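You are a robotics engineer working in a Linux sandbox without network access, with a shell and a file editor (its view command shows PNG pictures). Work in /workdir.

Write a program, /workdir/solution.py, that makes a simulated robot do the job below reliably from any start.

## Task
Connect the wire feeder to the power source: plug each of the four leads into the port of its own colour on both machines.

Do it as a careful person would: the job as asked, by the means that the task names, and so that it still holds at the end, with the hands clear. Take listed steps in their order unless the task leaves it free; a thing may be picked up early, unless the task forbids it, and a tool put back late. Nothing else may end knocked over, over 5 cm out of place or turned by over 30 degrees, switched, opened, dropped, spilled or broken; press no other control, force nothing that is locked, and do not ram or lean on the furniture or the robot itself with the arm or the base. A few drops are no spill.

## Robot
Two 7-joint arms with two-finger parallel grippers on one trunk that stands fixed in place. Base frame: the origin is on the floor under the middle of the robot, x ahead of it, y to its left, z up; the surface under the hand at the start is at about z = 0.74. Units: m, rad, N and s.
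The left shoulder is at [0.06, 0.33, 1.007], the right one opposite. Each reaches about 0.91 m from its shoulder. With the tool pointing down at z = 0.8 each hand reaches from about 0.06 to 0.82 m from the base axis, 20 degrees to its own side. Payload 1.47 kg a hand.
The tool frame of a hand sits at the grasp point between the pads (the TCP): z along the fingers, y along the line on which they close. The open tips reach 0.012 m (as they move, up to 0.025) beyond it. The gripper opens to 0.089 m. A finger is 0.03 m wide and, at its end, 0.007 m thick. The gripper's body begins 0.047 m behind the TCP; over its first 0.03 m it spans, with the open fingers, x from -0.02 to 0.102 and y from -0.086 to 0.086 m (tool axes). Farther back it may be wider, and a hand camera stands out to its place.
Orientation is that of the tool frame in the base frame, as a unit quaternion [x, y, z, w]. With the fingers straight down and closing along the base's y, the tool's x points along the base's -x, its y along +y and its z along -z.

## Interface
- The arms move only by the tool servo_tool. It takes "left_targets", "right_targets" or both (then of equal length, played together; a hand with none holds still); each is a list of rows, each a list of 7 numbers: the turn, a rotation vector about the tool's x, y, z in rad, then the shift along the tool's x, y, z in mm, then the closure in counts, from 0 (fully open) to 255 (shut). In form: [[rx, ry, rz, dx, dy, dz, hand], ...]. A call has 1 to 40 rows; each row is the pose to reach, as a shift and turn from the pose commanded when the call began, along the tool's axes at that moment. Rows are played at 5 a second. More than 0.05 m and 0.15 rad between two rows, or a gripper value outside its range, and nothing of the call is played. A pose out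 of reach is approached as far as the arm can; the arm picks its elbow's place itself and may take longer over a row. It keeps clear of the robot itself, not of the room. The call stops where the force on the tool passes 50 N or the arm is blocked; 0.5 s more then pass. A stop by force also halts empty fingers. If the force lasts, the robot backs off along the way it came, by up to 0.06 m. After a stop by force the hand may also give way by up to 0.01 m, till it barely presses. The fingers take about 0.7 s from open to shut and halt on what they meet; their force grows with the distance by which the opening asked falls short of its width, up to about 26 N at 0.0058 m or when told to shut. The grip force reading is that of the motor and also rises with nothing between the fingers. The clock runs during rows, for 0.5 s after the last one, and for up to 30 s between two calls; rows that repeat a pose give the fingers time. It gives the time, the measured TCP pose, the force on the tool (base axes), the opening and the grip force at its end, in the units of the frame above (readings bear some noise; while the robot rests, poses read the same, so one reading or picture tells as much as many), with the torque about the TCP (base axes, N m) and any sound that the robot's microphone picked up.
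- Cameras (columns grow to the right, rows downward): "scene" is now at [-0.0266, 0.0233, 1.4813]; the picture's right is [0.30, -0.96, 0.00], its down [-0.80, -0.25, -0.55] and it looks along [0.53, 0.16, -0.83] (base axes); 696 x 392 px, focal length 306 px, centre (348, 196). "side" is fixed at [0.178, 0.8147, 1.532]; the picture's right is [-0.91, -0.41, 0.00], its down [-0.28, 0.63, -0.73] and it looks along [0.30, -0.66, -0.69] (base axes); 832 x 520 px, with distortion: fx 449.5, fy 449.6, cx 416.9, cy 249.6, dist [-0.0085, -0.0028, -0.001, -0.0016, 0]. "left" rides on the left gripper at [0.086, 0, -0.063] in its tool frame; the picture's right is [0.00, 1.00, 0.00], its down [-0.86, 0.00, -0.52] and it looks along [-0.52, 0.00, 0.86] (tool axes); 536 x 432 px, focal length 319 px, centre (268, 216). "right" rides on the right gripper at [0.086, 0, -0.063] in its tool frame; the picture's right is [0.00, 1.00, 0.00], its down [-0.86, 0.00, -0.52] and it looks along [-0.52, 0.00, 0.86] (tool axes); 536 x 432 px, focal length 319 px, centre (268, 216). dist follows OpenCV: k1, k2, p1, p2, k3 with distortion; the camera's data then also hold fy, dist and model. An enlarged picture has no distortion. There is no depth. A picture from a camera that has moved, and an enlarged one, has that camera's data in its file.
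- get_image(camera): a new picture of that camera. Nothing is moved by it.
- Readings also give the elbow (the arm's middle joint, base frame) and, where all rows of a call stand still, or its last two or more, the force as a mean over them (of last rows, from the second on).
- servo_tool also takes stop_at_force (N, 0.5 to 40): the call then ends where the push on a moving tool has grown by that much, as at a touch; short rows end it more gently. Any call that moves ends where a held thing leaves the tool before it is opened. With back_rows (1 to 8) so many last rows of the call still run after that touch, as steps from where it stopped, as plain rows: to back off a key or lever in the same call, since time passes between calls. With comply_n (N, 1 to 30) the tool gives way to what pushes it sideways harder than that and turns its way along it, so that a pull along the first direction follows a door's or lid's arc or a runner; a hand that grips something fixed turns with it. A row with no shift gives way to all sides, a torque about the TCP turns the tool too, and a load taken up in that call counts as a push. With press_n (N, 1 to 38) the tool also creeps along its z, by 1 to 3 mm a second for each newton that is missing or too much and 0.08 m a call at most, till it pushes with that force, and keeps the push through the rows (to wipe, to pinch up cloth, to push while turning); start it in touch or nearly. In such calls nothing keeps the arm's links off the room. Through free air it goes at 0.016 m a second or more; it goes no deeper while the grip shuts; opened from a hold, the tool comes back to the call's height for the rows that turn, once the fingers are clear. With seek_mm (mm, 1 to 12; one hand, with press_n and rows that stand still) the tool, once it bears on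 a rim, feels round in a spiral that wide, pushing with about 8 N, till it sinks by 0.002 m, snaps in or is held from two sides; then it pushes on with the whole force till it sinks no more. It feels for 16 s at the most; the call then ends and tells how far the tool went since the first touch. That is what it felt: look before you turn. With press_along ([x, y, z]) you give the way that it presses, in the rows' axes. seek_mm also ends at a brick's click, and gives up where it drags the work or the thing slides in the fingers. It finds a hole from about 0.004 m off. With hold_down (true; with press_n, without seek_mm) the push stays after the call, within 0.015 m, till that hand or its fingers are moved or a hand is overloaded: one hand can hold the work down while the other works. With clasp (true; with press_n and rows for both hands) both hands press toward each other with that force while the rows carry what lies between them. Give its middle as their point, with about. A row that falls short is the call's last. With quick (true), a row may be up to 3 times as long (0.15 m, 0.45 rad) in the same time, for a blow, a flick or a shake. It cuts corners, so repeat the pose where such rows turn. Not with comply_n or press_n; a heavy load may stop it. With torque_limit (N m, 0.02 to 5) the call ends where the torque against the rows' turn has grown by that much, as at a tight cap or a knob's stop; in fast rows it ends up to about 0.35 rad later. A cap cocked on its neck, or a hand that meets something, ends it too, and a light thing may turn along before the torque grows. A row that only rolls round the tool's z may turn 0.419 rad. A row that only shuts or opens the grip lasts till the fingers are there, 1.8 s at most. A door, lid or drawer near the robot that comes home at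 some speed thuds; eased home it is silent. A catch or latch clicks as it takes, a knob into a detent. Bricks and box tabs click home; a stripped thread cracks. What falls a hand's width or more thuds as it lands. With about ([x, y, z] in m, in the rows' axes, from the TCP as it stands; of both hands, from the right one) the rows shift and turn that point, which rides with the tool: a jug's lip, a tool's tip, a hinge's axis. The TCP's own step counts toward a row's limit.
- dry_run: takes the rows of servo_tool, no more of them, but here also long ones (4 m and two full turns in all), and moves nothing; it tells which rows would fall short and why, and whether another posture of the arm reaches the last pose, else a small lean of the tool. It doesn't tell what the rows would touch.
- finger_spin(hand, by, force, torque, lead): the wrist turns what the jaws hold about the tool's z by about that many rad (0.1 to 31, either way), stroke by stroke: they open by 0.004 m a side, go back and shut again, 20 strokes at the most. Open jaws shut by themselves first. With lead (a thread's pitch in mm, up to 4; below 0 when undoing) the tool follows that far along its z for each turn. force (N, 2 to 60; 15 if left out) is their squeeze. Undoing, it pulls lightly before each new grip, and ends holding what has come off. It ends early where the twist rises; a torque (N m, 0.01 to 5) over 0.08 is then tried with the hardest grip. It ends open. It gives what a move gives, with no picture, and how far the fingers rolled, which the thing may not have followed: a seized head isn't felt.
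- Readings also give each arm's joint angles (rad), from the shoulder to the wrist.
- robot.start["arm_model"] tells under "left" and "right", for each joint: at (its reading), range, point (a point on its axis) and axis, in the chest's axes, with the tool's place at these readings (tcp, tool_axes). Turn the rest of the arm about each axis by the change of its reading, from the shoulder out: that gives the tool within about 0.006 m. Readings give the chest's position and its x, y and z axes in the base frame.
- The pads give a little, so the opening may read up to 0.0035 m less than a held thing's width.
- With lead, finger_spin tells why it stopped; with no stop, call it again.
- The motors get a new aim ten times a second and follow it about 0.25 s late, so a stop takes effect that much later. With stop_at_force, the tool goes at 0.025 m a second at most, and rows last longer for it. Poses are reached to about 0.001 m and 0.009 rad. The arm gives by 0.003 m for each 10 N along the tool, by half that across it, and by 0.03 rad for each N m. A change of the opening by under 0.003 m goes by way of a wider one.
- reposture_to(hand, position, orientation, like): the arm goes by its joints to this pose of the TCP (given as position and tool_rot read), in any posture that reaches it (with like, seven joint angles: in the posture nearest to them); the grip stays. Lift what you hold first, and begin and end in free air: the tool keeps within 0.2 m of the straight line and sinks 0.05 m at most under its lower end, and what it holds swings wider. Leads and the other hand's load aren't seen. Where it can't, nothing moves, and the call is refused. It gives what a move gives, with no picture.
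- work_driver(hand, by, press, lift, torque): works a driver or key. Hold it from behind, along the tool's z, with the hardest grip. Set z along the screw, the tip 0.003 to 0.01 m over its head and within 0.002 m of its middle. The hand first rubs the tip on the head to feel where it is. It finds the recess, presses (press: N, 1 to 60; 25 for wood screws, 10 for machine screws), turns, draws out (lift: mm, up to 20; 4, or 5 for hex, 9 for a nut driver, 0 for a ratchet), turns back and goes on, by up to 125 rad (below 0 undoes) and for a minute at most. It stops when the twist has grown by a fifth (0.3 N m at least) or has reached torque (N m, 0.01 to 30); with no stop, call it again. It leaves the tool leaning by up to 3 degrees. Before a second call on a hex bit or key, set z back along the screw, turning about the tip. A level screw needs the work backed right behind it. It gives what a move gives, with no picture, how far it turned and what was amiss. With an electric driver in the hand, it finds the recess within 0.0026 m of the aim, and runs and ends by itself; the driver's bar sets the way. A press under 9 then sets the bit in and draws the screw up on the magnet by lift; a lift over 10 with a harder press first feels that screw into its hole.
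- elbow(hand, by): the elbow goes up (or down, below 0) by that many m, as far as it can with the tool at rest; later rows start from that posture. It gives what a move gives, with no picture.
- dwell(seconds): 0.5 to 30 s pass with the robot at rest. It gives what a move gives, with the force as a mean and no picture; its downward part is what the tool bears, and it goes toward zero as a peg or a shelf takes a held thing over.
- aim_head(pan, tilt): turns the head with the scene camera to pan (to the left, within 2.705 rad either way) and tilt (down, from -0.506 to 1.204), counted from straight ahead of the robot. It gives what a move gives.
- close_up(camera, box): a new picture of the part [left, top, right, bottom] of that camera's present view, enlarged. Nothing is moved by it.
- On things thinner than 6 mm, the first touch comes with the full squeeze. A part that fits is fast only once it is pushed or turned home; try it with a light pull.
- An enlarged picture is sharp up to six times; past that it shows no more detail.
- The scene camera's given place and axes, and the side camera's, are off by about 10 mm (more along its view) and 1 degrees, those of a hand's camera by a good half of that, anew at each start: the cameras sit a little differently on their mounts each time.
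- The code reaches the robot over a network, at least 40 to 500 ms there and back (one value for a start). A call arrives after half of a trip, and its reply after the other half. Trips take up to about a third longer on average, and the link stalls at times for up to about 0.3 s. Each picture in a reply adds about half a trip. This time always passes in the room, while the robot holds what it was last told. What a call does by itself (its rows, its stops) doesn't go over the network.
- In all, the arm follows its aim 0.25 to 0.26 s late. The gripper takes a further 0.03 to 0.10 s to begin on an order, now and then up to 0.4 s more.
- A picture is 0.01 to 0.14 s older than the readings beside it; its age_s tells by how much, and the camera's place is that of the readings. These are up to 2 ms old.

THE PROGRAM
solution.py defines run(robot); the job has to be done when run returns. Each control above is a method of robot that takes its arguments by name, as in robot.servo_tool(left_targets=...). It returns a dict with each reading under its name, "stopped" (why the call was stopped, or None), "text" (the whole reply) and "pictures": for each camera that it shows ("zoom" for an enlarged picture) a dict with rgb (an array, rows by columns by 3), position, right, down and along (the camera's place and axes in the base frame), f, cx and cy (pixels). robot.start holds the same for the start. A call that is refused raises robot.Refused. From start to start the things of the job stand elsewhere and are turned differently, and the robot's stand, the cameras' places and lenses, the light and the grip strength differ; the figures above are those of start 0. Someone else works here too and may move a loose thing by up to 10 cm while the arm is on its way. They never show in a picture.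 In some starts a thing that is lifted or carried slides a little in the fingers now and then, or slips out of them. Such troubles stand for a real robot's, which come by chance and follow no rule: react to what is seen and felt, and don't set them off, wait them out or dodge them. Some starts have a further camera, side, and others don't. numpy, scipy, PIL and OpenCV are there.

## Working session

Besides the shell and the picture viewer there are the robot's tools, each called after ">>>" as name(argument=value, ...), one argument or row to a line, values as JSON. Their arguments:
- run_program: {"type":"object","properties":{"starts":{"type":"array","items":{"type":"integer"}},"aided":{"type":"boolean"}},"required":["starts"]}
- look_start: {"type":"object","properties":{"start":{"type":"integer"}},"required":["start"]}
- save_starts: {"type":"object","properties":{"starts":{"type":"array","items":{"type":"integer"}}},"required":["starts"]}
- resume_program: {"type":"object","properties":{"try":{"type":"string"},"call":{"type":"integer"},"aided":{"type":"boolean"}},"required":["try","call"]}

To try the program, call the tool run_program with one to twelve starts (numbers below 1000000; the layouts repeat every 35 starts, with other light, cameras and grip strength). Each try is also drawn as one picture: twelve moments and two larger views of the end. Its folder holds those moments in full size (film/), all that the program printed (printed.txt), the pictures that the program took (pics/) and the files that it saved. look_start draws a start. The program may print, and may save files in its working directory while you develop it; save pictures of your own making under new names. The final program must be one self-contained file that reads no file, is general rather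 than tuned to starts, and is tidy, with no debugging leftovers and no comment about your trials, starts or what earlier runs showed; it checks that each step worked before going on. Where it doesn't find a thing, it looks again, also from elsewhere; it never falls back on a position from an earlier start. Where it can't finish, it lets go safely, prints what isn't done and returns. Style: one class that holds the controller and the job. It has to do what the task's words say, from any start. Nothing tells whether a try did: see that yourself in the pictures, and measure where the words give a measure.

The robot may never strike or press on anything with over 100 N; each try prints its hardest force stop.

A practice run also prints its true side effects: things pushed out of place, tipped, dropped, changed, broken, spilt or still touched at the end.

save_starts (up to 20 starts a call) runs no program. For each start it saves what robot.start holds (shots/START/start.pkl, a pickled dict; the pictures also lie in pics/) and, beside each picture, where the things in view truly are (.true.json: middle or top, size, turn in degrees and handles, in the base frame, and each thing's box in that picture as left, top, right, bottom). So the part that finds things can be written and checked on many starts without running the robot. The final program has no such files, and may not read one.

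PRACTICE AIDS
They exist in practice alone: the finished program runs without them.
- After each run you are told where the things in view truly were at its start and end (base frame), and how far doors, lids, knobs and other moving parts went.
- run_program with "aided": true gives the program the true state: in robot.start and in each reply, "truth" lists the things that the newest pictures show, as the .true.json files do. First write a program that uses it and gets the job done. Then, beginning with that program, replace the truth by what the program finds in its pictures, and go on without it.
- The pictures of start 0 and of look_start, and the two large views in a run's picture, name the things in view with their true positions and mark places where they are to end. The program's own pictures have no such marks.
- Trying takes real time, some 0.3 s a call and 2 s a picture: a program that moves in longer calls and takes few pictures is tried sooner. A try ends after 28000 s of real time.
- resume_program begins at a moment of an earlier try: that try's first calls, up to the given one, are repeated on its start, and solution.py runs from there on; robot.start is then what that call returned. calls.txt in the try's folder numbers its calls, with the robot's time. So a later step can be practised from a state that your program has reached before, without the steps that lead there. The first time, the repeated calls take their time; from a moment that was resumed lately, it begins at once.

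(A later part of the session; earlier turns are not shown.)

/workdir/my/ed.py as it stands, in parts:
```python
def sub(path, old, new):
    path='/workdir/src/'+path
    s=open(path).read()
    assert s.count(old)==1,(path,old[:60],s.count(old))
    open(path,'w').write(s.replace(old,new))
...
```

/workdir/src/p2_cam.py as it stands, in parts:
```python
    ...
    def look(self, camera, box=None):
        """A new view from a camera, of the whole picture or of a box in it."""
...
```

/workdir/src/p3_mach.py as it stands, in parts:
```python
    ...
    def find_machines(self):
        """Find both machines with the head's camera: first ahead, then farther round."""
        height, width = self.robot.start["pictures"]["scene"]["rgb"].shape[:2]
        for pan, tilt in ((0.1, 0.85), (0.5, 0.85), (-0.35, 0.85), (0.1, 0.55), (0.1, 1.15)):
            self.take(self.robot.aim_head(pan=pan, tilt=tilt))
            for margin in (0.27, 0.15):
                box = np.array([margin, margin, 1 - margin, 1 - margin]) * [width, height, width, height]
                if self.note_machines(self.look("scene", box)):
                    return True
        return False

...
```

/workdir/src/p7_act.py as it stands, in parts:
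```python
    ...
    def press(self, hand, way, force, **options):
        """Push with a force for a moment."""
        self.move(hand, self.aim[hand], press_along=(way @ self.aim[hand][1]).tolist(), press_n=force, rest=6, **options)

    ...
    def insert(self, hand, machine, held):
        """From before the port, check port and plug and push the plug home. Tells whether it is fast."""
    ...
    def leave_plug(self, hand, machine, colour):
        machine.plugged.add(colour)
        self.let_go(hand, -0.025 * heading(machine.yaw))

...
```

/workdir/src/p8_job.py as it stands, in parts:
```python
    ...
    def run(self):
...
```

```bash
cd /workdir && cat src/p6*.py
```

```text
    # ------------------------------------------------------------------ planning

    @property
    def middle(self):
        return np.mean([machine.middle for machine in self.machines], axis=0)

    def waiting(self, colour):
        """The machines whose port of a colour is still empty."""
        return [machine for machine in self.machines if colour not in machine.plugged]

    def anchors(self, colour):
        """Where the cable of a lead comes out of those of its plugs that are plugged in."""
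        return [self.port(machine, colour) - 0.06 * heading(machine.yaw)
                for machine in self.machines if colour in machine.plugged]

    def survey_pose(self, hand, viewpoint=SURVEYS[0]):
        back, aside, left, height = viewpoint
        axes = hand_axes(0.0, 0.4)
        eye = np.array([self.middle[0] - back, self.middle[1] + left + aside * HANDS[hand], self.table + height])
        return eye - axes @ CAMERA_PLACE, axes

    def stand_by(self, viewpoint=SURVEYS[0]):
        """Bring both hands high over the table, the lower one first."""
        for hand in sorted(HANDS, key=lambda hand: self.aim[hand][0][2]):
            self.withdraw(hand, self.survey_pose(hand, viewpoint))

    def credible(self, plug):
        """False for a plug at a place where a close look has twice found none."""
        return sum(miss.colour == plug.colour and np.linalg.norm(miss.place - plug.place) < 0.02
                   for miss in self.misses) < 2

    def survey(self, thorough):
        """The loose plugs of each lead, looked for from one viewpoint after another till all are seen.

        The place of a plug that stays hidden is guessed from its cable.
        """
        loose, charts = {colour: [] for colour in COLOURS if self.waiting(colour)}, []
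        for viewpoint in SURVEYS[::-1] if thorough else SURVEYS:
            self.stand_by(viewpoint)
            views = [self.look(hand) for hand in HANDS]
            self.keep('survey', views)  # DEV
            charts.append(self.chart(views, self.middle - (0.15, 0.0, 0.0), np.array([0.4, 0.72]), 0.00125))
            for colour, plugs in loose.items():
                shown = filter(self.credible, self.find_plugs(charts[-1], colour))
                plugs[:] = self.distinct([*plugs, *shown])[:len(self.waiting(colour))]
            if not thorough and all(len(plugs) == len(self.waiting(colour)) for colour, plugs in loose.items()):
                break
        for colour, plugs in loose.items():
            if len(plugs) < len(self.waiting(colour)):
                known = [*self.anchors(colour), *(plug.place for plug in plugs), self.middle][0]
                guesses = filter(None, (self.guess_plug(chart, colour, known) for chart in charts))
                plugs += sorted(guesses, key=lambda guess: guess.traced)[-1:]
        return loose

    def errands(self, loose):
        """Each loose plug with the machine that it goes to, in the order in which to take them.

        A lead that is begun comes first, then those nearest to the panels, which the others would lie across.
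        """
        def lead_rank(colour):
            waiting = self.waiting(colour)
            halves = [[plug.place, *(spot.place for spot in self.follow_cable(plug))] for plug in loose[colour]]
            setbacks = max(machine.setbacks[colour] for machine in waiting)
            return (np.mean([self.machine_distance(np.array(half)).min() for half in halves])
                    + 0.15 * len(waiting) + 0.05 * max(setbacks - 4, 0))

        def end_rank(errand):
            plug, machine = errand
            port = self.port(machine, plug.colour)
            crowded = self.plug_grasp(plug, LEANS[0]).clutter > 0
            shoves_off = any(self.table_margin(port + CABLE_LENGTH * unit(other.place - port)) < 0.04
                             for other in loose[plug.colour] if other is not plug)
            return (self.machine_distance(plug.place) + 0.1 * crowded + 0.3 * shoves_off
                    + 0.3 * max(0.7 - plug.score, 0) + 0.05 * max(machine.setbacks[plug.colour] - 1, 0))

        errands = []
        for colour in sorted(filter(loose.get, loose), key=lead_rank):
            pairings = [list(zip(loose[colour], order)) for order in itertools.permutations(self.waiting(colour))]
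            errands += sorted(min(pairings, key=lambda pairs: sum(
                np.sum((plug.place - self.port(machine, colour)) ** 2) for plug, machine in pairs)), key=end_rank)
        return errands

    def grasp(self, chart, spot, radius, yaw, lean, ahead=0.0):
        """A grasp of a round thing on the table, with the fingertips' lowest part some way ahead of a spot on it.

        Its clutter is the area, in square mm, of the leads that lie where the fingers would come down.
        """
        axes = hand_axes(yaw, lean)
        place = spot + ahead * heading(yaw) - axes @ (HEEL * (np.clip(lean / 0.5, -1, 1), 0, 1))
        place[2] = self.table + 0.001 - min(HEEL * (side, 0, 1) @ axes[2] for side in (1, -1))
        along = ahead + np.arange(-0.017, 0.011 if lean > 0.6 else 0.02, 0.001)
        across = np.arange(radius + 0.003, radius + PLAY + 0.0095, 0.001)
        flanks = self.read(chart, chart.lead, self.spread(spot, yaw, along, np.concatenate([across, -across])))
        return Record(pose=(place, axes), spot=spot, radius=radius, yaw=yaw, lean=lean, ahead=ahead,
                      hover=(place + 0.045 * UP - 0.03 * np.sin(lean) * heading(yaw), axes),
                      opening=2 * (radius + PLAY), clutter=max(np.sum(flanks > 0.6) - 12, 0))

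    def plug_grasp(self, plug, lean):
        """The leaning grasp that leaves a plug's nose free, and how the plug then sits in the hand."""
        grasp = self.grasp(plug.chart, plug.place, BARREL_RADIUS[plug.colour], plug.yaw, lean,
                           BARREL_HALF - FREE_NOSE + 2 * HEEL[0] * np.cos(lean))
        grasp.held = Record(colour=plug.colour, lean=lean,
                            tip=grasp.pose[1].T @ (plug.place + PIN_TIP * heading(plug.yaw) - grasp.pose[0]))
        return grasp

    def port_pose(self, machine, held, gap, lift=0.0):
        """The tool's pose that has the tip of the held plug's pin a gap in front of its port.

        The hand is rolled about the plug as far as it needs to be to keep clear of the other machine.
        """
        port, inward = self.port(machine, held.colour), heading(machine.yaw)
        other = next(each for each in self.machines if each is not machine)
        outline = self.hand_points(0.026) - held.tip
        for roll in np.copysign(np.arange(0.0, 0.8, 0.15), other.middle[1] - machine.middle[1]):
            axes = hand_axes(machine.yaw, held.lean, roll)
            if self.machine_distance(port + PIN_LENGTH * inward + outline @ axes.T, [other]).min() > 0.014:
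                break
        return port - gap * inward + lift * upward(axes) - axes @ held.tip, axes

    def approach_path(self, hand, hover):
        """From high up to a pose, turning on the way and coming down on it from above."""
        return [(np.append(hover[0][:2], max(hover[0][2], self.table + height)), hover[1])
                for height in (next((height for height in (0.12, 0.2) if self.path_clearance(
                    [self.aim[hand], (np.append(hover[0][:2], self.table + height), hover[1])], WIDE) > 0.02), 0.31), 0.0)]

    def carry_path(self, start, machine, held):
        """From the table to before a port, clear of the machines and over the plugs in them; else None."""
        lifted = (start[0] + 0.06 * UP, start[1])
        stage = self.port_pose(machine, held, STAGE_GAP, 0.025)
        halfway = self.subdivide([lifted, stage], 0.501 * self.apart(lifted, stage)[0], np.pi)[0]
        for detour in (0.0, 0.04, 0.08, 0.13, 0.18):
            path = [lifted, (halfway[0] + 0.01 * UP - detour * heading(machine.yaw), halfway[1]), stage]
            if self.path_clearance(path, 0.018, held.tip) > 0.012:
                return path
        return None

    def hands_for(self, places):
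        """The hands in the order in which to try them, each after the other one has made room for it."""
        side = np.mean([place[1] for place in places]) - self.middle[1] / 2
        for hand, other in sorted(itertools.permutations(HANDS), key=lambda pair: -HANDS[pair[0]] * side):
            if min(HANDS[hand] * (place[1] - self.aim[other][0][1]) for place in places) < 0.27:
                self.withdraw(other, self.park_pose(other))
            yield hand

    def plug_plans(self, plug, machine, margin=0.012):
        """Grasps from which a plug can go straight to its port, each with the poses that follow."""
        for lean in LEANS:
            grasp = self.plug_grasp(plug, lean)
            if self.path_clearance([grasp.hover, grasp.pose], grasp.opening) > margin:
                path = self.carry_path(grasp.pose, machine, grasp.held)
                if path is not None:
                    yield grasp, [grasp.pose, *path, self.port_pose(machine, grasp.held, -PIN_LENGTH)]

    def shift_grasps(self, plug):
        """Steep grasps of a plug, of its nose or of its cable that keep clear of the machines, the best first."""
        leans, barrel = (0.0, 0.3, -0.3, 0.6, -0.6), Record(length=0.0, place=plug.place, yaw=plug.yaw)
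        kinds = list(itertools.product(self.follow_cable(plug, 0.35), leans, [0.0]))
        if plug.score:
            kinds += [*itertools.product([barrel], leans, [0.0]), (barrel, 0.0, 0.011), (barrel, 0.0, 0.02)]
        grasps = []
        for (spot, lean, ahead), turn in itertools.product(kinds, (0.0, np.pi)):
            radius, yaw = (CABLE_RADIUS if spot.length else BARREL_RADIUS)[plug.colour], wrap(spot.yaw + turn)
            if abs(yaw) < 2.2:
                grasp = self.grasp(plug.chart, spot.place, radius, yaw, lean, ahead * np.cos(turn))
                grasp.length, grasp.toward_plug = spot.length, spot.yaw
                cost = (spot.length + 0.04 * (spot.length > 0) + 2 * max(spot.length - 0.12, 0) + ahead
                        + 0.005 * grasp.clutter + 0.06 * abs(lean) + 0.01 * abs(yaw))
                grasps.append((cost, (spot.length // 0.025, turn), grasp))
        offered = set()
        for _, stretch, grasp in sorted(grasps, key=lambda each: each[0]):
            if stretch not in offered and self.path_clearance([grasp.hover, grasp.pose], grasp.opening) > 0.008:
                offered.add(stretch)
                yield grasp

    def resting_places(self, plug, machine):
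        """Places on bare table from where a plug could go straight to its port, the nearest first."""
        chart = plug.chart
        own = ndimage.maximum_filter(chart.like[plug.colour], int(0.012 / chart.cell)) > 0.5
        others = np.max([layer for colour, layer in chart.like.items() if colour != plug.colour], axis=0) > 0.7
        room = chart.cell * ndimage.distance_transform_edt((chart.bare > 0) | (own & ~others))
        cable = self.follow_cable(plug)
        root = (cable[-1].place if len(cable) > 10 else plug.place - 0.2 * heading(plug.yaw))[:2]
        steps = np.arange(-0.3, 0.301, 0.015)
        places = self.spread(plug.place, 0.0, steps, steps).reshape(-1, 2)
        travel = np.linalg.norm(places - plug.place[:2], axis=1)
        choices = []
        for yaw in np.arange(-1.75, 1.76, 0.25):
            way = heading(yaw)[:2]
            space = np.min([self.read(chart, room, places + along * way) for along in (-0.02, 0.0, 0.02)], axis=0)
            fits = (space > 0.02) & (travel > (0.03 if plug.score else 0.08)) & (places[:, 0] > 0.28)
            for anchor in self.anchors(plug.colour):
                fits &= np.linalg.norm(places - 0.04 * way - anchor[:2], axis=1) < CABLE_LENGTH - 0.08
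            bend = np.abs(wrap(np.arctan2(*(places - root).T[::-1]) - yaw))
            cost = (travel + 0.07 * bend + 0.025 * wrap(yaw - plug.yaw) ** 2 + 0.02 * abs(yaw)
                    + 4 * np.maximum(0.04 - space, 0) + 0.3 * np.linalg.norm(places - machine.middle[:2], axis=1))
            choices += [(cost[k], places[k], yaw) for k in np.flatnonzero(fits)]
        offered = []
        for _, place, yaw in sorted(choices, key=lambda choice: choice[0]):
            rest = Record(colour=plug.colour, chart=chart, place=np.append(place, plug.place[2]), yaw=yaw)
            if (self.machine_distance(rest.place) > 0.08 and all(np.linalg.norm(place - old) > 0.04 for old in offered)
                    and any(self.plug_plans(rest, machine, 0.04))):
                offered.append(place)
                yield rest


    def shift_goals(self, plug, grasp, rests):
        """Where to take a grasp: along its cable to draw a covered plug out, or so that the plug comes to rest."""
        place, axes = grasp.pose
        if grasp.length > 0.1 and (not plug.score or self.plug_grasp(plug, LEANS[0]).clutter > 50):
            for pull, veer in itertools.product((1.1, 0.7, 0.4), (0.0, 0.5, -0.5, 1.0, -1.0)):
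                goal = place - pull * min(grasp.length, 0.16) * heading(grasp.toward_plug + veer)
                if goal[0] > 0.28 and all(np.linalg.norm(goal - anchor) < CABLE_LENGTH - grasp.length - 0.05
                                          for anchor in self.anchors(plug.colour)):
                    yield goal, Rotation.from_euler("z", veer / 2).as_matrix() @ axes
        for rest in rests:
            swing = Rotation.from_euler("z", wrap(rest.yaw - plug.yaw)).as_matrix()
            yield rest.place + swing @ (place - plug.place), swing @ axes
```

```bash
cd /workdir && cat src/p7*.py src/p8*.py src/p9*.py
```

```text
    # ------------------------------------------------------------------ handling

    def holding(self, hand, radius):
        return max(2 * radius - 0.0045, 0.0015) < self.readings[hand + "_grip_width"] < 2 * radius + 0.003

    def come_over(self, hand, grasp):
        """Bring a hand over a grasp, and chart what lies under it; None if it didn't get there."""
        self.opening[hand] = grasp.opening
        near = self.apart(self.aim[hand], grasp.hover)[0] < 0.13
        if not self.move(hand, *([grasp.hover] if near else self.approach_path(hand, grasp.hover)), rest=3):
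            return None
        views = [self.look(hand)]
        self.keep('hover', views)  # DEV
        return self.chart(views, grasp.pose[0], np.array([0.15, 0.15]), 0.0006)

    def close_on(self, hand, grasp):
        """Lower the open fingers round a thing and shut them. Where they don't hold it then, they leave it again."""
        place, axes = grasp.pose
        up = upward(axes)
        if self.move(hand, (place + 0.03 * up, axes), (place + 0.016 * up, axes), step=0.005, rest=0, stop_at_force=8):
            if self.move(hand, grasp.pose, step=0.002, stop_at_force=5):
                self.settle(hand, grasp.pose)
            else:
                self.move(hand, self.shifted(hand, 0.001 * up))
        if self.pose(hand)[0][2] - place[2] < 0.012:
            self.set_opening(hand, 0.0)
            if self.holding(hand, grasp.radius):
                return True
        self.log('NO GRIP')  # DEV
        self.let_go(hand)
        return False

    def let_go(self, hand, away=0.0):
        """Open the fingers just clear of what they hold, and take the hand up and away."""
        if not self.opening[hand]:
            self.set_opening(hand, max(self.readings[hand + "_grip_width"], 0.012) + 2.5 * PLAY)
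        self.move(hand, self.shifted(hand, 0.045 * upward(self.aim[hand][1]) + away), step=0.012, rest=0)

    def carry(self, hand, *path):
        """Take a lead along a path; where it is caught, go back the same way. Tells whether it came to the end."""
        start = self.aim[hand]
        if self.move(hand, *path, step=0.02, turn=0.1, rest=3, stop_at_force=SNAG):
            return True
        if self.readings[hand + "_grip_width"] > 0.002:
            self.log('SNAG')  # DEV
            come = self.apart(start, self.aim[hand])[0]
            passed = itertools.takewhile(lambda pose: self.apart(start, pose)[0] < come, path)
            self.move(hand, *list(passed)[::-1], (start[0] + 0.01 * UP, start[1]), step=0.02, turn=0.1)
        return False

    def put_down(self, hand):
        """Empty a hand where it is: away from the panels, and not before what it holds is down."""
        nearest = min(self.machines, key=lambda machine: np.linalg.norm(machine.middle - self.aim[hand][0]))
        back = max(0.04 - self.path_clearance([self.aim[hand]], 0.018), 0.0)
        self.move(hand, self.shifted(hand, -back * heading(nearest.yaw)), step=0.008, rest=0)
        if not self.opening[hand] and self.readings[hand + "_grip_width"] > 0.002:
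            place, axes = self.aim[hand]
            height = (place[2] + self.hand_points(0.018) @ axes[2]).min() - self.table
            self.move(hand, self.shifted(hand, (0.002 - height) * UP), step=0.004, stop_at_force=4)
        self.let_go(hand)
        self.opening[hand] = 0.06

    def measure_hold(self, view, held):
        """See how a plug sits in the fingers. Tells whether it can be put into a port like that."""
        if not self.holding(view.camera, BARREL_RADIUS[held.colour]):
            return False
        place, axes = view.tool
        tip, way = place + axes @ held.tip, axes @ heading(0.0, held.lean)
        close = self.zoom(view, [tip, tip - (PIN_TIP + FERRULE_END) * way], 0.01)
        middle, way, clearness = self.fit_outline(close, held.colour, tip - PIN_TIP * way, way, (
            np.arange(-10, 8.1, 0.5), np.arange(-2.1, 2.2, 0.7), np.arange(-6, 8.1, 2), np.arange(-36, 37, 6)))
        tip, way = (middle + PIN_TIP * way - place) @ axes * (1, 0.6, 1), way @ axes
        lean = np.arctan2(way[2], way[0])
        if clearness > 0.45:
            held.tip, held.lean = tip, np.clip(lean, *PORT_LEANS)
        nose = (tip - HEEL * (-1, 0, 1)) @ heading(0.0, held.lean) - PIN_LENGTH
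        self.inhand(close, held, nose, lean)  # DEV
        return clearness > 0.45 and abs(lean - held.lean) < 0.12 and nose > 0.0

    def pick_plug(self, hand, plug, grasp, patience):
        """Look at a plug from close by, following it if it has moved, and take it. Gives the grasp, or None."""
        for _ in range(3):
            chart = self.come_over(hand, grasp)
            shown = self.find_plugs(chart, plug.colour) if chart else []
            if not shown:
                self.log('not seen from hover')  # DEV
                self.misses.append(plug)
                return None
            plug = min(shown, key=lambda each: np.linalg.norm(each.place - plug.place))
            planned, grasp = grasp, self.plug_grasp(plug, grasp.lean)
            self.log('hover', plug.colour, plug.place, plug.yaw, plug.parts, 'clutter', grasp.clutter, 'moved', *self.apart(planned.pose, grasp.pose))  # DEV
            distance, angle = self.apart(planned.pose, grasp.pose)
            if angle > 1.0 or self.path_clearance([self.aim[hand], grasp.hover, grasp.pose], grasp.opening) < 0.006:
                return None
            if distance < 0.015 and angle < 0.25:
                if grasp.clutter > patience or not self.close_on(hand, grasp):
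                    return None
                if self.measure_hold(self.look(hand), grasp.held):
                    return grasp
                self.let_go(hand)
                return None
            if not self.reaches(hand, grasp.hover, grasp.pose):
                return None
        return None

    def depth(self, hand, machine, held):
        """How far the tip of the held plug's pin is behind the panel."""
        place, axes = self.pose(hand)
        return (place + axes @ held.tip - machine.middle) @ heading(machine.yaw)

    def press(self, hand, way, force, **options):
        """Push with a force for a moment."""
        self.move(hand, self.aim[hand], press_along=(way @ self.aim[hand][1]).tolist(), press_n=force, rest=6, **options)

    def push_home(self, hand, machine, held):
        """Ease the pin into its hole, push harder and harder till it snaps in, and try it with a light pull.

        Tells whether the plug is fast.
        """
        inward, earlier, radius = heading(machine.yaw), len(self.sounds), BARREL_RADIUS[held.colour]

        def latched():
            return self.sounds[earlier:][-1:] == ["snap"]

        stroke = PIN_LENGTH + 0.003 - self.depth(hand, machine, held)
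        self.move(hand, self.shifted(hand, stroke * inward), step=0.0012, stop_at_force=3)
        self.log('touch depth', self.depth(hand, machine, held), latched())  # DEV
        for force in PUSHES:
            if latched() or not self.holding(hand, radius) or self.depth(hand, machine, held) > PIN_LENGTH + 0.004:
                break
            self.press(hand, inward, force, comply_n=1)
            if force == PUSHES[0] and self.depth(hand, machine, held) < ENTERED:
                self.log('SEEK at', self.depth(hand, machine, held))  # DEV
                self.press(hand, inward, force, seek_mm=5)
            self.log('push', force, 'depth', self.depth(hand, machine, held), latched())  # DEV
        if self.holding(hand, radius) and self.depth(hand, machine, held) < PIN_LENGTH + 0.006:
            self.press(hand, inward, 3, comply_n=1)
        if latched() and self.holding(hand, radius):
            seated = self.depth(hand, machine, held)
            self.press(hand, -inward, 3, comply_n=1)
            self.log('pull came', seated - self.depth(hand, machine, held))  # DEV
            return latched() and seated - self.depth(hand, machine, held) < 0.005
        return latched()

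    def insert(self, hand, machine, held):
        """From before the port, check port and plug and push the plug home. Tells whether it is fast."""
        for _ in range(3):
            view = self.look(hand)
            if not self.measure_hold(view, held) or not self.port_is_there(view, machine, held.colour):
                return False
            path = [self.port_pose(machine, held, gap) for gap in (0.014, 0.004, -PIN_LENGTH)]
            if not self.reaches(hand, *path):
                return False
            if self.move(hand, *path[:2], step=0.008, turn=0.05, stop_at_force=8):
                self.settle(hand, path[1])
                if self.push_home(hand, machine, held):
                    return True
            if not self.back_out(hand, machine, held):
                return False
        return False

    def back_out(self, hand, machine, held):
        """Draw a plug that isn't fast straight out, to where it is checked. Tells whether it is still in the hand."""
        if self.move(hand, self.shifted(hand, -(self.depth(hand, machine, held) + 0.025) * heading(machine.yaw)),
                     step=0.004, rest=3):
            self.aim[hand] = self.pose(hand)
            self.move(hand, self.port_pose(machine, held, STAGE_GAP, 0.025), step=0.012, rest=3)
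        return self.holding(hand, BARREL_RADIUS[held.colour])

    def port_is_there(self, view, machine, colour):
        """Whether a view shows a port's disc where it was measured; where not, the machines are measured anew."""
        shown = self.spot_port(view, machine, colour, 0.012)
        self.log('port seen off', None if shown is None else 1000 * (shown - self.port(machine, colour)))  # DEV
        self.measured = shown is not None and np.linalg.norm(shown - self.port(machine, colour)) < 0.005
        return self.measured

    def leave_plug(self, hand, machine, colour):
        machine.plugged.add(colour)
        self.let_go(hand, -0.025 * heading(machine.yaw))

    def deliver(self, hand, plug, machine, grasp):
        """Take a plug from the table to its port, or back to the table if it doesn't go in."""
        grasp = self.pick_plug(hand, plug, grasp, 25 + 40 * machine.setbacks[plug.colour])
        if grasp is None:
            return
        path = self.carry_path(self.aim[hand], machine, grasp.held)
        if path is not None and self.carry(hand, *path):
            if self.insert(hand, machine, grasp.held):
                self.leave_plug(hand, machine, plug.colour)
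                return
            if self.holding(hand, grasp.radius):
                self.carry(hand, *path[::-1])
            else:
                self.ports_in_doubt = True
        self.put_down(hand)

    def plug_in(self, plug, machine):
        """Plug in a loose plug if a hand can take it as it lies. Tells whether that was tried."""
        patience = 25 * machine.setbacks[plug.colour]
        plans = [plan for plan in self.plug_plans(plug, machine) if plug.score and plan[0].clutter <= patience]
        self.log('plans', len(plans), 'clutter', self.plug_grasp(plug, LEANS[0]).clutter)  # DEV
        for hand in self.hands_for([plug.place, self.port(machine, plug.colour)]) if plans else ():
            for grasp, path in plans:
                if self.reaches(hand, *self.approach_path(hand, grasp.hover), *path):
                    self.log('deliver', hand, plug.colour, 'lean', grasp.lean)  # DEV
                    self.deliver(hand, plug, machine, grasp)
                    machine.deliveries[plug.colour] += 1
                    return True
        return False

    def shift(self, hand, plug, grasp, goal):
        """Centre a grasp on its lead from close by, if that still lies there, and carry the lead to a goal."""
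        across = np.arange(-0.02, 0.0201, 0.001)
        for _ in range(3):
            chart = self.come_over(hand, grasp)
            if chart is None:
                return
            points = self.spread(grasp.spot, grasp.yaw, np.linspace(-0.008, 0.008, 5), across)
            profile = self.read(chart, chart.like[plug.colour], points).mean(0)
            profile = ndimage.gaussian_filter1d(profile, 500 * grasp.radius)
            best = np.argmax(profile - 5 * np.abs(across))
            spot = grasp.spot + 0.85 * across[best] * heading(grasp.yaw + np.pi / 2)
            grasp = self.grasp(chart, spot, grasp.radius, grasp.yaw, grasp.lean, grasp.ahead)
            self.log('centre', across[best], profile[best], 'clutter', grasp.clutter)  # DEV
            if profile[best] < 0.4 or self.path_clearance([grasp.hover, grasp.pose], grasp.opening) < 0.004:
                self.log('lead not at the spot')  # DEV
                self.misses.append(plug)
                return
            if abs(across[best]) < 0.006:
                if self.close_on(hand, grasp):
                    lift = (0.04 if plug.score else 0.08) * UP
                    self.carry(hand, self.shifted(hand, lift), (goal[0] + lift, goal[1]))
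                    self.put_down(hand)
                return

    def lay_out(self, plug, machine):
        """Move a plug that lies badly to a better place, by itself or by its cable. Tells whether that was tried."""
        rests = list(itertools.islice(self.resting_places(plug, machine), 4))
        grasps = list(itertools.islice(self.shift_grasps(plug), 12))
        turn = machine.setbacks[plug.colour] // 3
        rests, grasps = (each[turn % max(len(each), 1):] + each[:turn % max(len(each), 1)] for each in (rests, grasps))
        self.log('rests', len(rests), 'grasps', len(grasps))  # DEV
        for grasp in grasps:
            lifted = (grasp.pose[0] + 0.04 * UP, grasp.pose[1])
            paths = [[grasp.pose, lifted, (goal[0] + 0.05 * UP, goal[1]), goal]
                     for goal in self.shift_goals(plug, grasp, rests) if self.table_margin(goal[0]) > 0.03]
            paths = [path for path in paths if self.path_clearance(path, grasp.opening) > 0.006][:5]
            for hand in self.hands_for([grasp.spot, paths[0][-1][0]]) if paths else ():
                for path in paths:
                    if self.reaches(hand, *self.approach_path(hand, grasp.hover), *path):
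                        self.log('lay out', hand, plug.colour, plug.place[:2], round(np.degrees(plug.yaw)), 'spot', grasp.spot[:2], 'by', (path[-1][0] - grasp.pose[0])[:2], 'L', grasp.length, 'ahead', grasp.ahead, 'lean', grasp.lean, 'clutter', grasp.clutter)  # DEV
                        self.shift(hand, plug, grasp, path[-1])
                        machine.deliveries[plug.colour] = 0
                        return True
        return False

    # ---------------------------------------------------------------- inspection

    def plug_gap(self, view, machine, colour):
        """How far the plug in a port stands out from its seat; None if no plug of its colour is in it."""
        inward, port = heading(machine.yaw), self.port(machine, colour)
        close = self.zoom(view, [port, port - (PIN_TIP + FERRULE_END) * inward], 0.012)
        middle, _, clearness = self.fit_outline(close, colour, port - BARREL_HALF * inward, inward, (
            np.arange(-13, 1.1, 0.25), (-0.6, 0.0, 0.6), (0.0,), (0.0,)), with_pin=False)
        ray = unit(middle - self.eye(close)[0])
        gap = np.linalg.lstsq(np.column_stack([inward, ray]), port - middle, rcond=None)[0][0] - BARREL_HALF
        across = unit(np.cross(ray, inward))
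        barrel = self.sample(close, middle + np.linspace(-0.012, 0.0, 9)[:, None, None] * inward
                             + np.linspace(-0.005, 0.005, 9)[None, :, None] * across)
        plain = ~self.is_wood(barrel, 1.0) & (np.max([self.tint(barrel, each) for each in COLOURS[:3]], axis=0) < 0.5)
        coloured = np.mean(plain if colour == "black" else self.tint(barrel, colour) > 0.5)
        self.keep('port', [close], colour=colour, machine=machine)  # DEV
        self.log('PORT', colour, 'gap', round(1000 * gap, 1), 'clear', round(clearness, 2), 'coloured', round(coloured, 2))  # DEV
        return gap if clearness > 0.35 and coloured > 0.45 and gap < PIN_LENGTH else None

    def inspect(self, machine):
        """Look down on a machine's ports. Gives the gap of each plug in them, or None if no hand gets there."""
        target = machine.middle - 0.025 * heading(machine.yaw)
        for hand in self.hands_for([machine.middle]):
            for lean, distance in ((0.75, 0.27), (0.6, 0.3), (0.9, 0.25)):
                pose = self.viewpoint(target, hand_axes(machine.yaw, lean), distance, 0.25 + CAMERA_TILT - lean)
                path = self.approach_path(hand, pose)
                if (self.path_clearance([self.aim[hand], *path], WIDE) > 0.015 and self.reaches(hand, *path)
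                        and self.move(hand, *path, rest=3)):
                    view = self.look(hand)
                    gaps = {colour: self.plug_gap(view, machine, colour) for colour in COLOURS}
                    self.withdraw(hand, self.survey_pose(hand))
                    return {colour: gap for colour, gap in gaps.items() if gap is not None}
        return None

    def reseat(self, machine, colour, gap):
        """Take a plug that stands loose in its port, and push it home."""
        lean, radius = LEANS[0], BARREL_RADIUS[colour]
        over_heel = heading(0.0, lean - np.pi / 2)
        held = Record(colour=colour, lean=lean, tip=HEEL + radius * over_heel + heading(0.0, lean) * (
            PIN_LENGTH + FREE_NOSE - 2 * HEEL[0] * np.cos(lean)))
        grasp = Record(pose=self.port_pose(machine, held, gap - PIN_LENGTH), radius=radius)
        hover = self.port_pose(machine, held, gap + 0.01, 0.05)
        for hand in self.hands_for([self.port(machine, colour)]):
            path = [*self.approach_path(hand, self.port_pose(machine, held, 0.06, 0.06)), hover]
            if self.reaches(hand, *path, grasp.pose):
                self.opening[hand] = 2 * (radius + PLAY)
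                if self.move(hand, *path) and self.close_on(hand, grasp):
                    if (self.push_home(hand, machine, held)
                            or self.back_out(hand, machine, held) and self.insert(hand, machine, held)):
                        self.leave_plug(hand, machine, colour)
                    else:
                        self.ports_in_doubt = True
                        self.put_down(hand)
                self.withdraw(hand, self.survey_pose(hand))
                return

    # ----------------------------------------------------------------------- job

    def check_ports(self):
        """See which ports hold their plugs, and push home those that stand loose.

        Where a plug seems gone, its machine may have moved: it is measured anew and looked at again.
        """
        self.ports_in_doubt = False
        self.stand_by()
        for machine in self.machines:
            gaps = self.inspect(machine)
            if gaps is not None and machine.plugged - set(gaps) and self.measure_machines():
                gaps = self.inspect(machine)
            machine.seated = {colour for colour, gap in (gaps or {}).items() if gap < SEATED}
            if gaps is not None:
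                machine.plugged = set(gaps)
                for colour in machine.plugged - machine.seated:
                    self.log('RESEAT', colour)  # DEV
                    self.reseat(machine, colour, gaps[colour])

    def advance(self):
        """Look over the table and deal with one plug. Tells whether there was one that a hand could get at.

        A plug is laid out anew where it can't be taken as it lies, or after two deliveries that failed.
        """
        for thorough in (False, True):
            errands = self.errands(self.survey(thorough))
            self.log('errands', *[f"{p.colour}({p.place[0]:.3f},{p.place[1]:.3f},{np.degrees(p.yaw):.0f},{p.score:.2f})" for p, m in errands])  # DEV
            for plug, machine in errands:
                ways = (self.plug_in, self.lay_out)
                if any(way(plug, machine) for way in (ways if machine.deliveries[plug.colour] < 2 else ways[::-1])):
                    machine.setbacks[plug.colour] += plug.colour not in machine.plugged
                    self.log('=== ', plug.colour, 'IN' if plug.colour in machine.plugged else 'not in')  # DEV
                    return True
        return False

    def unfinished(self):
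        """The ports that have not been seen with their plugs seated."""
        return [f"the {colour} port of the {side} machine" for side, machine in zip(HANDS, self.machines)
                for colour in COLOURS if colour not in machine.seated]

    def work(self):
        idle = 0
        for _ in range(ROUNDS):
            if not self.measured:
                self.measured = self.measure_machines()
                idle += not self.measured
            elif self.ports_in_doubt or all(len(machine.plugged) == len(COLOURS) for machine in self.machines):
                self.check_ports()
                if not self.unfinished():
                    return
            elif not self.advance():
                idle += 1
                self.check_ports()
            if idle > 2:
                return
        if self.measured:
            self.check_ports()

    def run(self):
        for _ in range(3):
            try:
                self.work()
                break
            except self.robot.Refused as refusal:
                print("A call was refused:", refusal)
                for hand in HANDS:
                    if not self.opening[hand]:
                        self.put_down(hand)
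        for hand in HANDS:
            self.withdraw(hand, self.park_pose(hand))
        if len(self.machines) < 2:
            print("Not done: the two machines were not found, and no lead is plugged in.")
        elif self.unfinished():
            print("Not done: no plug was seen seated in " + ", ".join(self.unfinished()) + ".")
        else:
            print("Done: all four leads are seated in both machines.")
        self.finish()  # DEV
    # DEVBEGIN
    count = 0
    truth = []

    def log(self, *a):
        with open('log.txt', 'a') as f:
            print(f"[{self.readings['clock']}]", *[np.round(np.asarray(x, float), 4).tolist() if isinstance(x, (np.ndarray, float, np.floating)) else x for x in a], file=f)

    def trace(self, hand, goal, options):
        r = self.readings
        extra = [l[:110] for l in r['text'].split('\n') if not l.startswith(('left_', 'right_', 'chest', 'head pan', 'clock', 'left j', 'right j'))]
        d, a = self.apart(goal, self.pose(hand))
        self.log('   .', hand[0], r[hand + '_position'], f'err {1000 * d:.1f} {a:.3f} F', r[hand + '_contact_force'], 'w', r[hand + '_grip_width'], 'q', np.round(r[hand + '_joint angles'], 1), *extra)

    def keep(self, name, views, **more):
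        import pickle, copy
        self.count += 1
        small = []
        for v in views:
            v = copy.copy(v); v.gains = self.gains[v.camera]
            v.rgb = cv2.imencode('.png', np.rint(v.rgb / v.gains).clip(0, 255).astype(np.uint8))[1]; small.append(v)
        pickle.dump(dict(views=small, machines=self.machines, mount=self.mount, table=self.table, outline=self.table_outline, truth=self.truth, clock=self.readings['clock'], **more), open(f'k{self.count:03d}_{name}.pkl', 'wb'))
        self.log('kept', self.count, name)

    def inhand(self, v, held, nose, lean):
        place, axes = v.tool
        self.keep('inhand', [v], held=held)
        T = [t for t in self.truth if t['name'] == held.colour + ' plug']
        msg = ''
        if T:
            t = min(T, key=lambda t: np.linalg.norm(t['centre'] - place))
            way = axes @ np.array([np.cos(lean), 0, np.sin(lean)])
            e = np.array(t['centre']) - (place + axes @ held.tip - 0.027 * way)
            msg = 'true-est: along %.1f across %.1f up %.1f tilt %.0f' % (1000 * e @ way, 1000 * e @ axes[:, 1], 1000 * e[2], t['tilt'] - 90 - np.degrees(np.arcsin(way[2])))
        self.log('INHAND nose %.1f lean %.2f' % (1000 * nose, lean), msg)

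    def finish(self):
        print('setbacks', [{k: v for k, v in m.setbacks.items() if v} for m in self.machines])
        print('ports', [(c, np.round(self.port(m, c) - 0.013 * heading(m.yaw), 3).tolist()) for c in COLOURS for m in self.machines], file=open('log.txt', 'a'))
    # DEVEND


def run(robot):
    LeadPlugger(robot).run()
```

```bash
cd /workdir && cat my/exp.sh my/x.py my/ed.py my/ev.py; ls; ls tries 2>/dev/null | tail -30
```

```text
#!/bin/bash
# exp.sh run keptnumber body.py : solution.py = program + experiment that starts from a kept state
cd /workdir
python3 - "$1" "$2" "$3" <<'PY'
import sys,glob,pickle,base64
d=pickle.load(open(glob.glob(f'/workdir/runs/{sys.argv[1]}/k{int(sys.argv[2]):03d}_*.pkl')[0],'rb'))
d['hand']=d['views'][0].camera; d['gains']=d['views'][0].gains; del d['views']
src=''.join(open(f).read() for f in sorted(glob.glob('/workdir/src/p*.py')))
src+=f'''

def run(robot):
    import pickle, base64
    d = pickle.loads(base64.b64decode({base64.b64encode(pickle.dumps(d))!r}))
    self = LeadPlugger(robot)
    self.mount, self.machines, self.table, self.table_outline = d['mount'], d['machines'], d['table'], d['outline']
    self.measured = True; self.fixtures = np.concatenate([self.mount["left"], self.mount["right"], [self.table]]), np.append(np.repeat([0.0002, 0.0006] * 2, 3), 0.0002)
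    hand, held = d['hand'], d.get('held')
    self.gains[hand] = d['gains']
    if held:
        self.opening[hand] = 0.0
        machine = min(self.machines, key=lambda m: np.linalg.norm(self.port(m, held.colour) - self.aim[hand][0]))
        inward = heading(machine.yaw)
        frame = np.array([*self.panel_axes(machine), UP])
        first = self.aim[hand]
    def show(tag=''):
        r = self.readings
        place, axes = self.pose(hand)
        tip = frame @ (place + axes @ held.tip - self.port(machine, held.colour))
        print(tag, r['clock'], 'tip', np.round(1000 * tip, 1), 'rot', np.round(frame @ Rotation.from_matrix(axes @ first[1].T).as_rotvec(), 3),
              'F', np.round(frame @ r[hand + '_contact_force'], 1), 'T', np.round(frame @ r[hand + '_torque'], 2), 'w', r[hand + '_grip_width'], r[hand + '_finger_force'], self.sounds, (r['stopped'] or '')[:50])
'''+''.join('    '+l for l in open(sys.argv[3]))
open('/workdir/solution.py','w').write(src)
PY
python3 -m py_compile solution.py
true = [(m.middle.copy(), m.yaw) for m in self.machines]
self.machines[0].middle = self.machines[0].middle + (-0.03, 0.04, 0)
self.machines[0].yaw += 0.1
self.run()
for m, t in zip(self.machines, true): print(1000 * (m.middle - t[0]), m.yaw - t[1], m.plugged)
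def sub(path, old, new):
    path='/workdir/src/'+path
    s=open(path).read()
    assert s.count(old)==1,(path,old[:60],s.count(old))
    open(path,'w').write(s.replace(old,new))
def between(path, a, b, new):
    path='/workdir/src/'+path
    s=open(path).read()
    i=s.index(a); j=s.index(b,i) if b else len(s)
    open(path,'w').write(s[:i]+new+s[j:])
import sys,re,glob,numpy as np
quiet='-q' in sys.argv
for r in sorted(glob.glob('/workdir/runs/'+sys.argv[1]+'*')):
    print(r.split('/')[-1]); cur=[];odd=False;ports=[];pushes=[];k=0;ks=0
    for l in open(r+'/log.txt'):
        t,_,s=l.strip().partition(' '); s=s.strip()
        if s.startswith('kept'):
            k=s.split()[1]
            if 'survey' in s: ks=k
        elif s.startswith('deliver'): cur+=[t,f'k{ks}',' '.join(s.split()[:3])]
        elif s.startswith('lay out'): cur+=[t,f'k{ks}',re.sub(r'(\.\d\d\d)\d',r'\1',s).replace('lay out ','LAY ').replace(', ',',')]; odd|=not quiet
        elif s.startswith('hover'):
            w=s.split()
            if int(w[-4])>0 or float(w[-2])>0.008: cur.append(f'hover(k{k} cl{w[-4]} mv{w[-2]})'); odd|=float(w[-2])>0.008 or int(w[-4])>25
        elif s.startswith('outline'): sc=round(float(s.split()[-1]),2)
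        elif s.startswith('INHAND'):
            n=list(map(float,re.findall(r'-?\d+\.?\d*',s)))
            if n[0]<0.8 or not 0.8<n[1]<1.12 or sc<0.47 or len(n)>2 and (abs(n[4])>1.8 or abs(n[5])>5): cur.append(f'hold(k{k} {n} {sc})'); odd=True
        elif s.startswith(('not seen','NO GRIP','lead not','RESEAT','SNAG','reposture ref','push 26','SEEK')): cur.append(f'{s}(k{k})'); odd=True
        elif s.startswith('pull came') and abs(float(s.split()[2]))>0.002: cur.append(s); odd=True
        elif s.startswith('push') and 'True' in s: pushes.append(int(s.split()[1]))
        elif s.startswith('errands') and ',0.00)' in s: cur.append('GUESS')
        elif s.startswith('rests') and ' 0' in s: cur.append(s)
        elif s.startswith('dry') and ks: cur.append('dry') if 'dry' not in cur else 0
        elif s.startswith('port seen'):
            if 'None' in s or np.linalg.norm(eval(s[14:]))>2.1: cur.append(s); odd=True
        elif s.startswith('PORT'): w=s.split(); ports.append((float(w[3]),round(float(w[5]),2),float(w[7]),k))
        elif s.startswith('.'):
            for key,name in (('held thing left','OUT'),('heard: pop','POP'),('passed its limit','FORCE'),('blocked','BLOCKED'),('thud','THUD')):
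                if key in s: cur.append(name+t); odd=True
        elif s.startswith('==='):
            if odd or ('not in' in s and 'LAY' not in ' '.join(cur)): print('  ',*cur,'=>',s.split(None,2)[2])
            cur=[];odd=False
    if cur: print('   rest:',*cur)
    if ports:
        p=np.array([q[:3] for q in ports]).round(2); print('   pushes',pushes,'ports',len(p),'gap',p[:,0].min(),p[:,0].max(),'clear',p[:,1].min(),'col',p[:,2].min(), [q for q in ports if q[0]>1.5 or q[1]<0.42 or q[2]<0.75])
__pycache__
build.sh
my
pics
runs
shots
solution.py
src
src_bak1
src_bak2
start0
```

```bash
cd /workdir && python3 - <<'E'
import sys; sys.path.insert(0,'my')
from ed import *
sub('p3_mach.py','height, width = self.robot.start["pictures"]["scene"]["rgb"].shape[:2]','height, width = self.look("scene").rgb.shape[:2]')
E
my/exp.sh 020_start49 046 my/x.py; ls runs | tail -12; tail -5 runs/020_start49/calls.txt
```

```text
019_start27
019_start29
019_start30
020_start31
020_start33
020_start34
020_start36
020_start37
020_start44
020_start48
020_start49
021_start49
337 580.5 s servo_tool
338 582.0 s reposture_to
339 583.2 s servo_tool
340 585.6 s reposture_to
341 587.6 s servo_tool
```

>>> resume_program(
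  try="020_start49",
  call=341,
)

```text
start 49: the program ran to its end; ended at 675 s after 81 calls; force stops 0; side effects: none; picture: runs/022_start49/film.png
truly, at the start (base frame, m): blue water hose middle [0.288, 0.122, 0.744]; blue plug middle [0.292, 0.424, 0.747], turned -1.0 degrees; blue plug middle [0.284, -0.18, 0.747], turned 179.0 degrees; yellow gas hose middle [0.386, 0.136, 0.743]; yellow plug middle [0.421, 0.436, 0.747], turned -7.0 degrees; yellow plug middle [0.349, -0.164, 0.747], turned 173.0 degrees; black power cable middle [0.489, 0.127, 0.748]; black plug middle [0.489, 0.43, 0.75], turned -179.0 degrees; black plug middle [0.484, -0.175, 0.75], turned -3.0 degrees; red return hose middle [0.534, 0.029, 0.744]; red plug middle [0.469, 0.32, 0.747], turned 5.0 degrees; red plug middle [0.595, -0.266, 0.747], turned -170.0 degrees; power source middle [0.72, 0.252, 0.855], turned -81.0 degrees
truly, at the end (base frame, m): blue water hose middle [0.439, 0.08, 0.771]; blue plug middle [0.574, 0.261, 0.79], turned -81.0 degrees; blue plug middle [0.576, -0.1, 0.79], turned -91.0 degrees; yellow gas hose middle [0.433, 0.097, 0.765]; yellow plug middle [0.593, 0.135, 0.79], turned -82.0 degrees; yellow plug middle [0.578, 0.028, 0.79], turned -91.0 degrees; black power cable middle [0.456, 0.116, 0.766]; black plug middle [0.563, 0.324, 0.789], turned 99.0 degrees; black plug middle [0.577, -0.036, 0.79], turned 89.0 degrees; red return hose middle [0.445, 0.013, 0.765]; red plug middle [0.583, 0.198, 0.789], turned 100.0 degrees; red plug middle [0.575, -0.164, 0.79], turned 88.0 degrees; white sample box lid flap middle [0.417, -0.6, 0.741], turned to 0.0 degrees (shut 90.0, open 0.0)
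truly, parts that move: white sample box lid flap turns from 90 (shut) to 0 (open) degrees: 0 at the start, 0 to 0 on the way, 0 at the end
Done: all four leads are seated in both machines.
setbacks [{'red': 1}, {'red': 1, 'black': 1}]
[-0.36007326 -0.2974987  -0.15335164] 0.0001507728396298591 {'red', 'blue', 'yellow', 'black'}
[-0.07683908 -0.00923921 -0.15335164] 0.0032909019262970726 {'red', 'blue', 'yellow', 'black'}
```

```bash
cd /workdir && grep -n "kept\|touch depth\|===" runs/020_start49/log.txt | tail -42; grep -n "" runs/020_start49/calls.txt | sed -n 290,340p
```

```text
168:[258.2] ===  red IN
171:[264.9] kept 17 survey
177:[270.1] kept 18 hover
189:[289.3] ===  red not in
192:[294.6] kept 19 survey
197:[299.9] kept 20 hover
203:[306.9] kept 21 inhand
207:[317.2] kept 22 inhand
212:[322.9] touch depth 0.0021 False
224:[336.4] ===  red IN
227:[341.6] kept 23 survey
232:[346.9] kept 24 hover
238:[353.7] kept 25 inhand
242:[370.7] kept 26 inhand
247:[376.2] touch depth 0.0007 False
261:[394.1] ===  yellow IN
264:[399.8] kept 27 survey
269:[405.1] kept 28 hover
277:[414.1] kept 29 inhand
281:[430.8] kept 30 inhand
287:[437.9] touch depth 0.0032 False
299:[451.4] ===  yellow IN
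302:[457.2] kept 31 survey
307:[462.6] kept 32 hover
315:[471.6] kept 33 inhand
319:[485.4] kept 34 inhand
324:[491.4] touch depth 0.0045 False
336:[504.7] ===  blue IN
339:[510.0] kept 35 survey
344:[515.5] kept 36 hover
352:[524.3] kept 37 inhand
356:[538.3] kept 38 inhand
361:[544.2] touch depth 0.0037 False
373:[557.2] ===  blue IN
378:[566.8] kept 39 port
381:[566.8] kept 40 port
384:[566.8] kept 41 port
387:[566.8] kept 42 port
393:[575.1] kept 43 port
396:[575.1] kept 44 port
399:[575.1] kept 45 port
402:[575.1] kept 46 port
290:290 510.1 s get_image
291:291 510.3 s get_image
292:292 511.1 s dry_run
293:293 515.5 s servo_tool
294:294 515.6 s get_image
295:295 518.2 s servo_tool
296:296 520.9 s servo_tool
297:297 521.9 s servo_tool
298:298 522.9 s servo_tool
299:299 524.3 s servo_tool
300:300 524.4 s get_image
301:301 524.6 s close_up
302:302 538.3 s servo_tool
303:303 538.5 s get_image
304:304 538.6 s close_up
305:305 539.2 s dry_run
306:306 541.7 s servo_tool
307:307 544.2 s servo_tool
308:308 546.2 s servo_tool
309:309 548.2 s servo_tool
310:310 550.2 s servo_tool
311:311 552.2 s servo_tool
312:312 554.2 s servo_tool
313:313 555.6 s servo_tool
314:314 557.2 s servo_tool
315:315 559.3 s servo_tool
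316:316 562.5 s reposture_to
317:317 564.1 s servo_tool
318:318 564.2 s dry_run
319:319 566.8 s servo_tool
320:320 567.0 s get_image
321:321 567.1 s close_up
322:322 567.4 s close_up
323:323 567.7 s close_up
324:324 568.0 s close_up
325:325 569.5 s servo_tool
326:326 571.1 s reposture_to
327:327 572.4 s servo_tool
328:328 572.5 s dry_run
329:329 575.1 s servo_tool
330:330 575.2 s get_image
331:331 575.4 s close_up
332:332 575.7 s close_up
333:333 576.0 s close_up
334:334 576.3 s close_up
335:335 577.8 s servo_tool
336:336 579.2 s reposture_to
337:337 580.5 s servo_tool
338:338 582.0 s reposture_to
339:339 583.2 s servo_tool
340:340 585.6 s reposture_to
```

```bash
cd /workdir && sed -n 356,373p runs/020_start49/log.txt | cut -c1-170; cat > my/x.py <<'E'
show('start')
self.press(hand, inward, 3, comply_n=1)
show('relaxed')
self.leave_plug(hand, machine, held.colour)
self.run()
E
my/exp.sh 020_start49 038 my/x.py
```

```text
[538.3] kept 38 inhand
[538.3] INHAND nose 4.0 lean 0.95 
[538.3] port seen off [0.0, 0.0, 0.0]
[541.7]    . l [0.5371, 0.256, 0.8106] err 0.3 0.002 F [-0.4, -0.2, 0.2] w 0.0147 q [-0.4, 0.2, 0.6, 2.5, -2.5, 0.6, 2.7]
[544.2]    . l [0.5445, 0.2567, 0.8103] err 13.1 0.002 F [0.7, 0.4, -0.3] w 0.0147 q [-0.4, 0.2, 0.6, 2.5, -2.5, 0.6, 2.7] stopped in row 9 (left hand): the force on the 
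[544.2] touch depth 0.0037 False
[546.2]    . l [0.5495, 0.2577, 0.8099] err 5.0 0.008 F [-8.0, -0.6, 2.4] w 0.0147 q [-0.4, 0.3, 0.6, 2.5, -2.5, 0.6, 2.7]
[546.2] push 8 depth 0.0086 False
[548.2]    . l [0.5513, 0.2578, 0.8098] err 1.8 0.016 F [-13.3, -2.5, -0.7] w 0.0147 q [-0.4, 0.3, 0.6, 2.5, -2.5, 0.6, 2.6]
[548.2] push 14 depth 0.0101 False
[550.2]    . l [0.5552, 0.2586, 0.8102] err 4.0 0.005 F [-14.7, -2.1, -0.8] w 0.0147 q [-0.4, 0.3, 0.6, 2.4, -2.5, 0.6, 2.6] heard: snap
[550.2] push 18 depth 0.014 True
[552.2]    . l [0.5549, 0.2585, 0.8104] err 0.4 0.020 F [-3.1, -0.7, -1.4] w 0.0147 q [-0.4, 0.3, 0.6, 2.5, -2.5, 0.6, 2.6]
[554.2]    . l [0.5545, 0.2582, 0.8098] err 0.8 0.026 F [2.6, 2.0, -0.5] w 0.0147 q [-0.4, 0.3, 0.6, 2.5, -2.5, 0.6, 2.7]
[554.2] pull came -0.0001
[555.6]    . l [0.5524, 0.2578, 0.8097] err 2.1 0.007 F [-0.8, 0.4, 0.0] w 0.025 q [-0.4, 0.3, 0.6, 2.5, -2.5, 0.6, 2.7]
[557.2]    . l [0.5279, 0.2535, 0.8546] err 2.1 0.008 F [0.2, 0.3, 0.4] w 0.025 q [-0.4, 0.0, 0.6, 2.6, -2.4, 0.5, 2.7]
[557.2] ===  blue IN
```

>>> resume_program(
  try="020_start49",
  call=308,
)

```text
start 49: the program ran to its end; ended at 627 s after 66 calls; force stops 0; side effects: none; picture: runs/023_start49/film.png
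truly, at the start (base frame, m): blue water hose middle [0.288, 0.122, 0.744]; blue plug middle [0.292, 0.424, 0.747], turned -1.0 degrees; blue plug middle [0.284, -0.18, 0.747], turned 179.0 degrees; yellow gas hose middle [0.386, 0.136, 0.743]; yellow plug middle [0.421, 0.436, 0.747], turned -7.0 degrees; yellow plug middle [0.349, -0.164, 0.747], turned 173.0 degrees; black power cable middle [0.489, 0.127, 0.748]; black plug middle [0.489, 0.43, 0.75], turned -179.0 degrees; black plug middle [0.484, -0.175, 0.75], turned -3.0 degrees; red return hose middle [0.534, 0.029, 0.744]; red plug middle [0.469, 0.32, 0.747], turned 5.0 degrees; red plug middle [0.595, -0.266, 0.747], turned -170.0 degrees; power source middle [0.72, 0.252, 0.855], turned -81.0 degrees
truly, at the end (base frame, m): blue water hose middle [0.439, 0.08, 0.771]; blue plug middle [0.572, 0.261, 0.79], turned -81.0 degrees; blue plug middle [0.576, -0.1, 0.79], turned -91.0 degrees; yellow gas hose middle [0.433, 0.097, 0.765]; yellow plug middle [0.593, 0.135, 0.79], turned -82.0 degrees; yellow plug middle [0.578, 0.028, 0.79], turned -91.0 degrees; black power cable middle [0.456, 0.116, 0.766]; black plug middle [0.563, 0.324, 0.789], turned 99.0 degrees; black plug middle [0.577, -0.036, 0.79], turned 89.0 degrees; red return hose middle [0.445, 0.013, 0.765]; red plug middle [0.583, 0.198, 0.789], turned 100.0 degrees; red plug middle [0.575, -0.164, 0.79], turned 88.0 degrees; white sample box lid flap middle [0.417, -0.6, 0.741], turned to 0.0 degrees (shut 90.0, open 0.0)
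truly, parts that move: white sample box lid flap turns from 90 (shut) to 0 (open) degrees: 0 at the start, 0 to 0 on the way, 0 at the end; white sample box right lid wing turns from 90 (shut) to 0 (open) degrees: 0 at the start, 0 to 0 on the way, 0 at the end
start 546.2 tip [ 8.3 -0.4 -1.1] rot [0. 0. 0.] F [-7.7 -0.2  2.9] T [0.02 0.06 0.02] w 0.0147 27.7 [] 
relaxed 548.2 tip [ 8.2 -0.4 -1.1] rot [-0.    -0.001  0.   ] F [-3.8 -0.3  0.2] T [-0.    0.12  0.01] w 0.0147 28.3 [] 
Done: all four leads are seated in both machines.
setbacks [{'red': 1}, {'red': 1, 'black': 1}]
```

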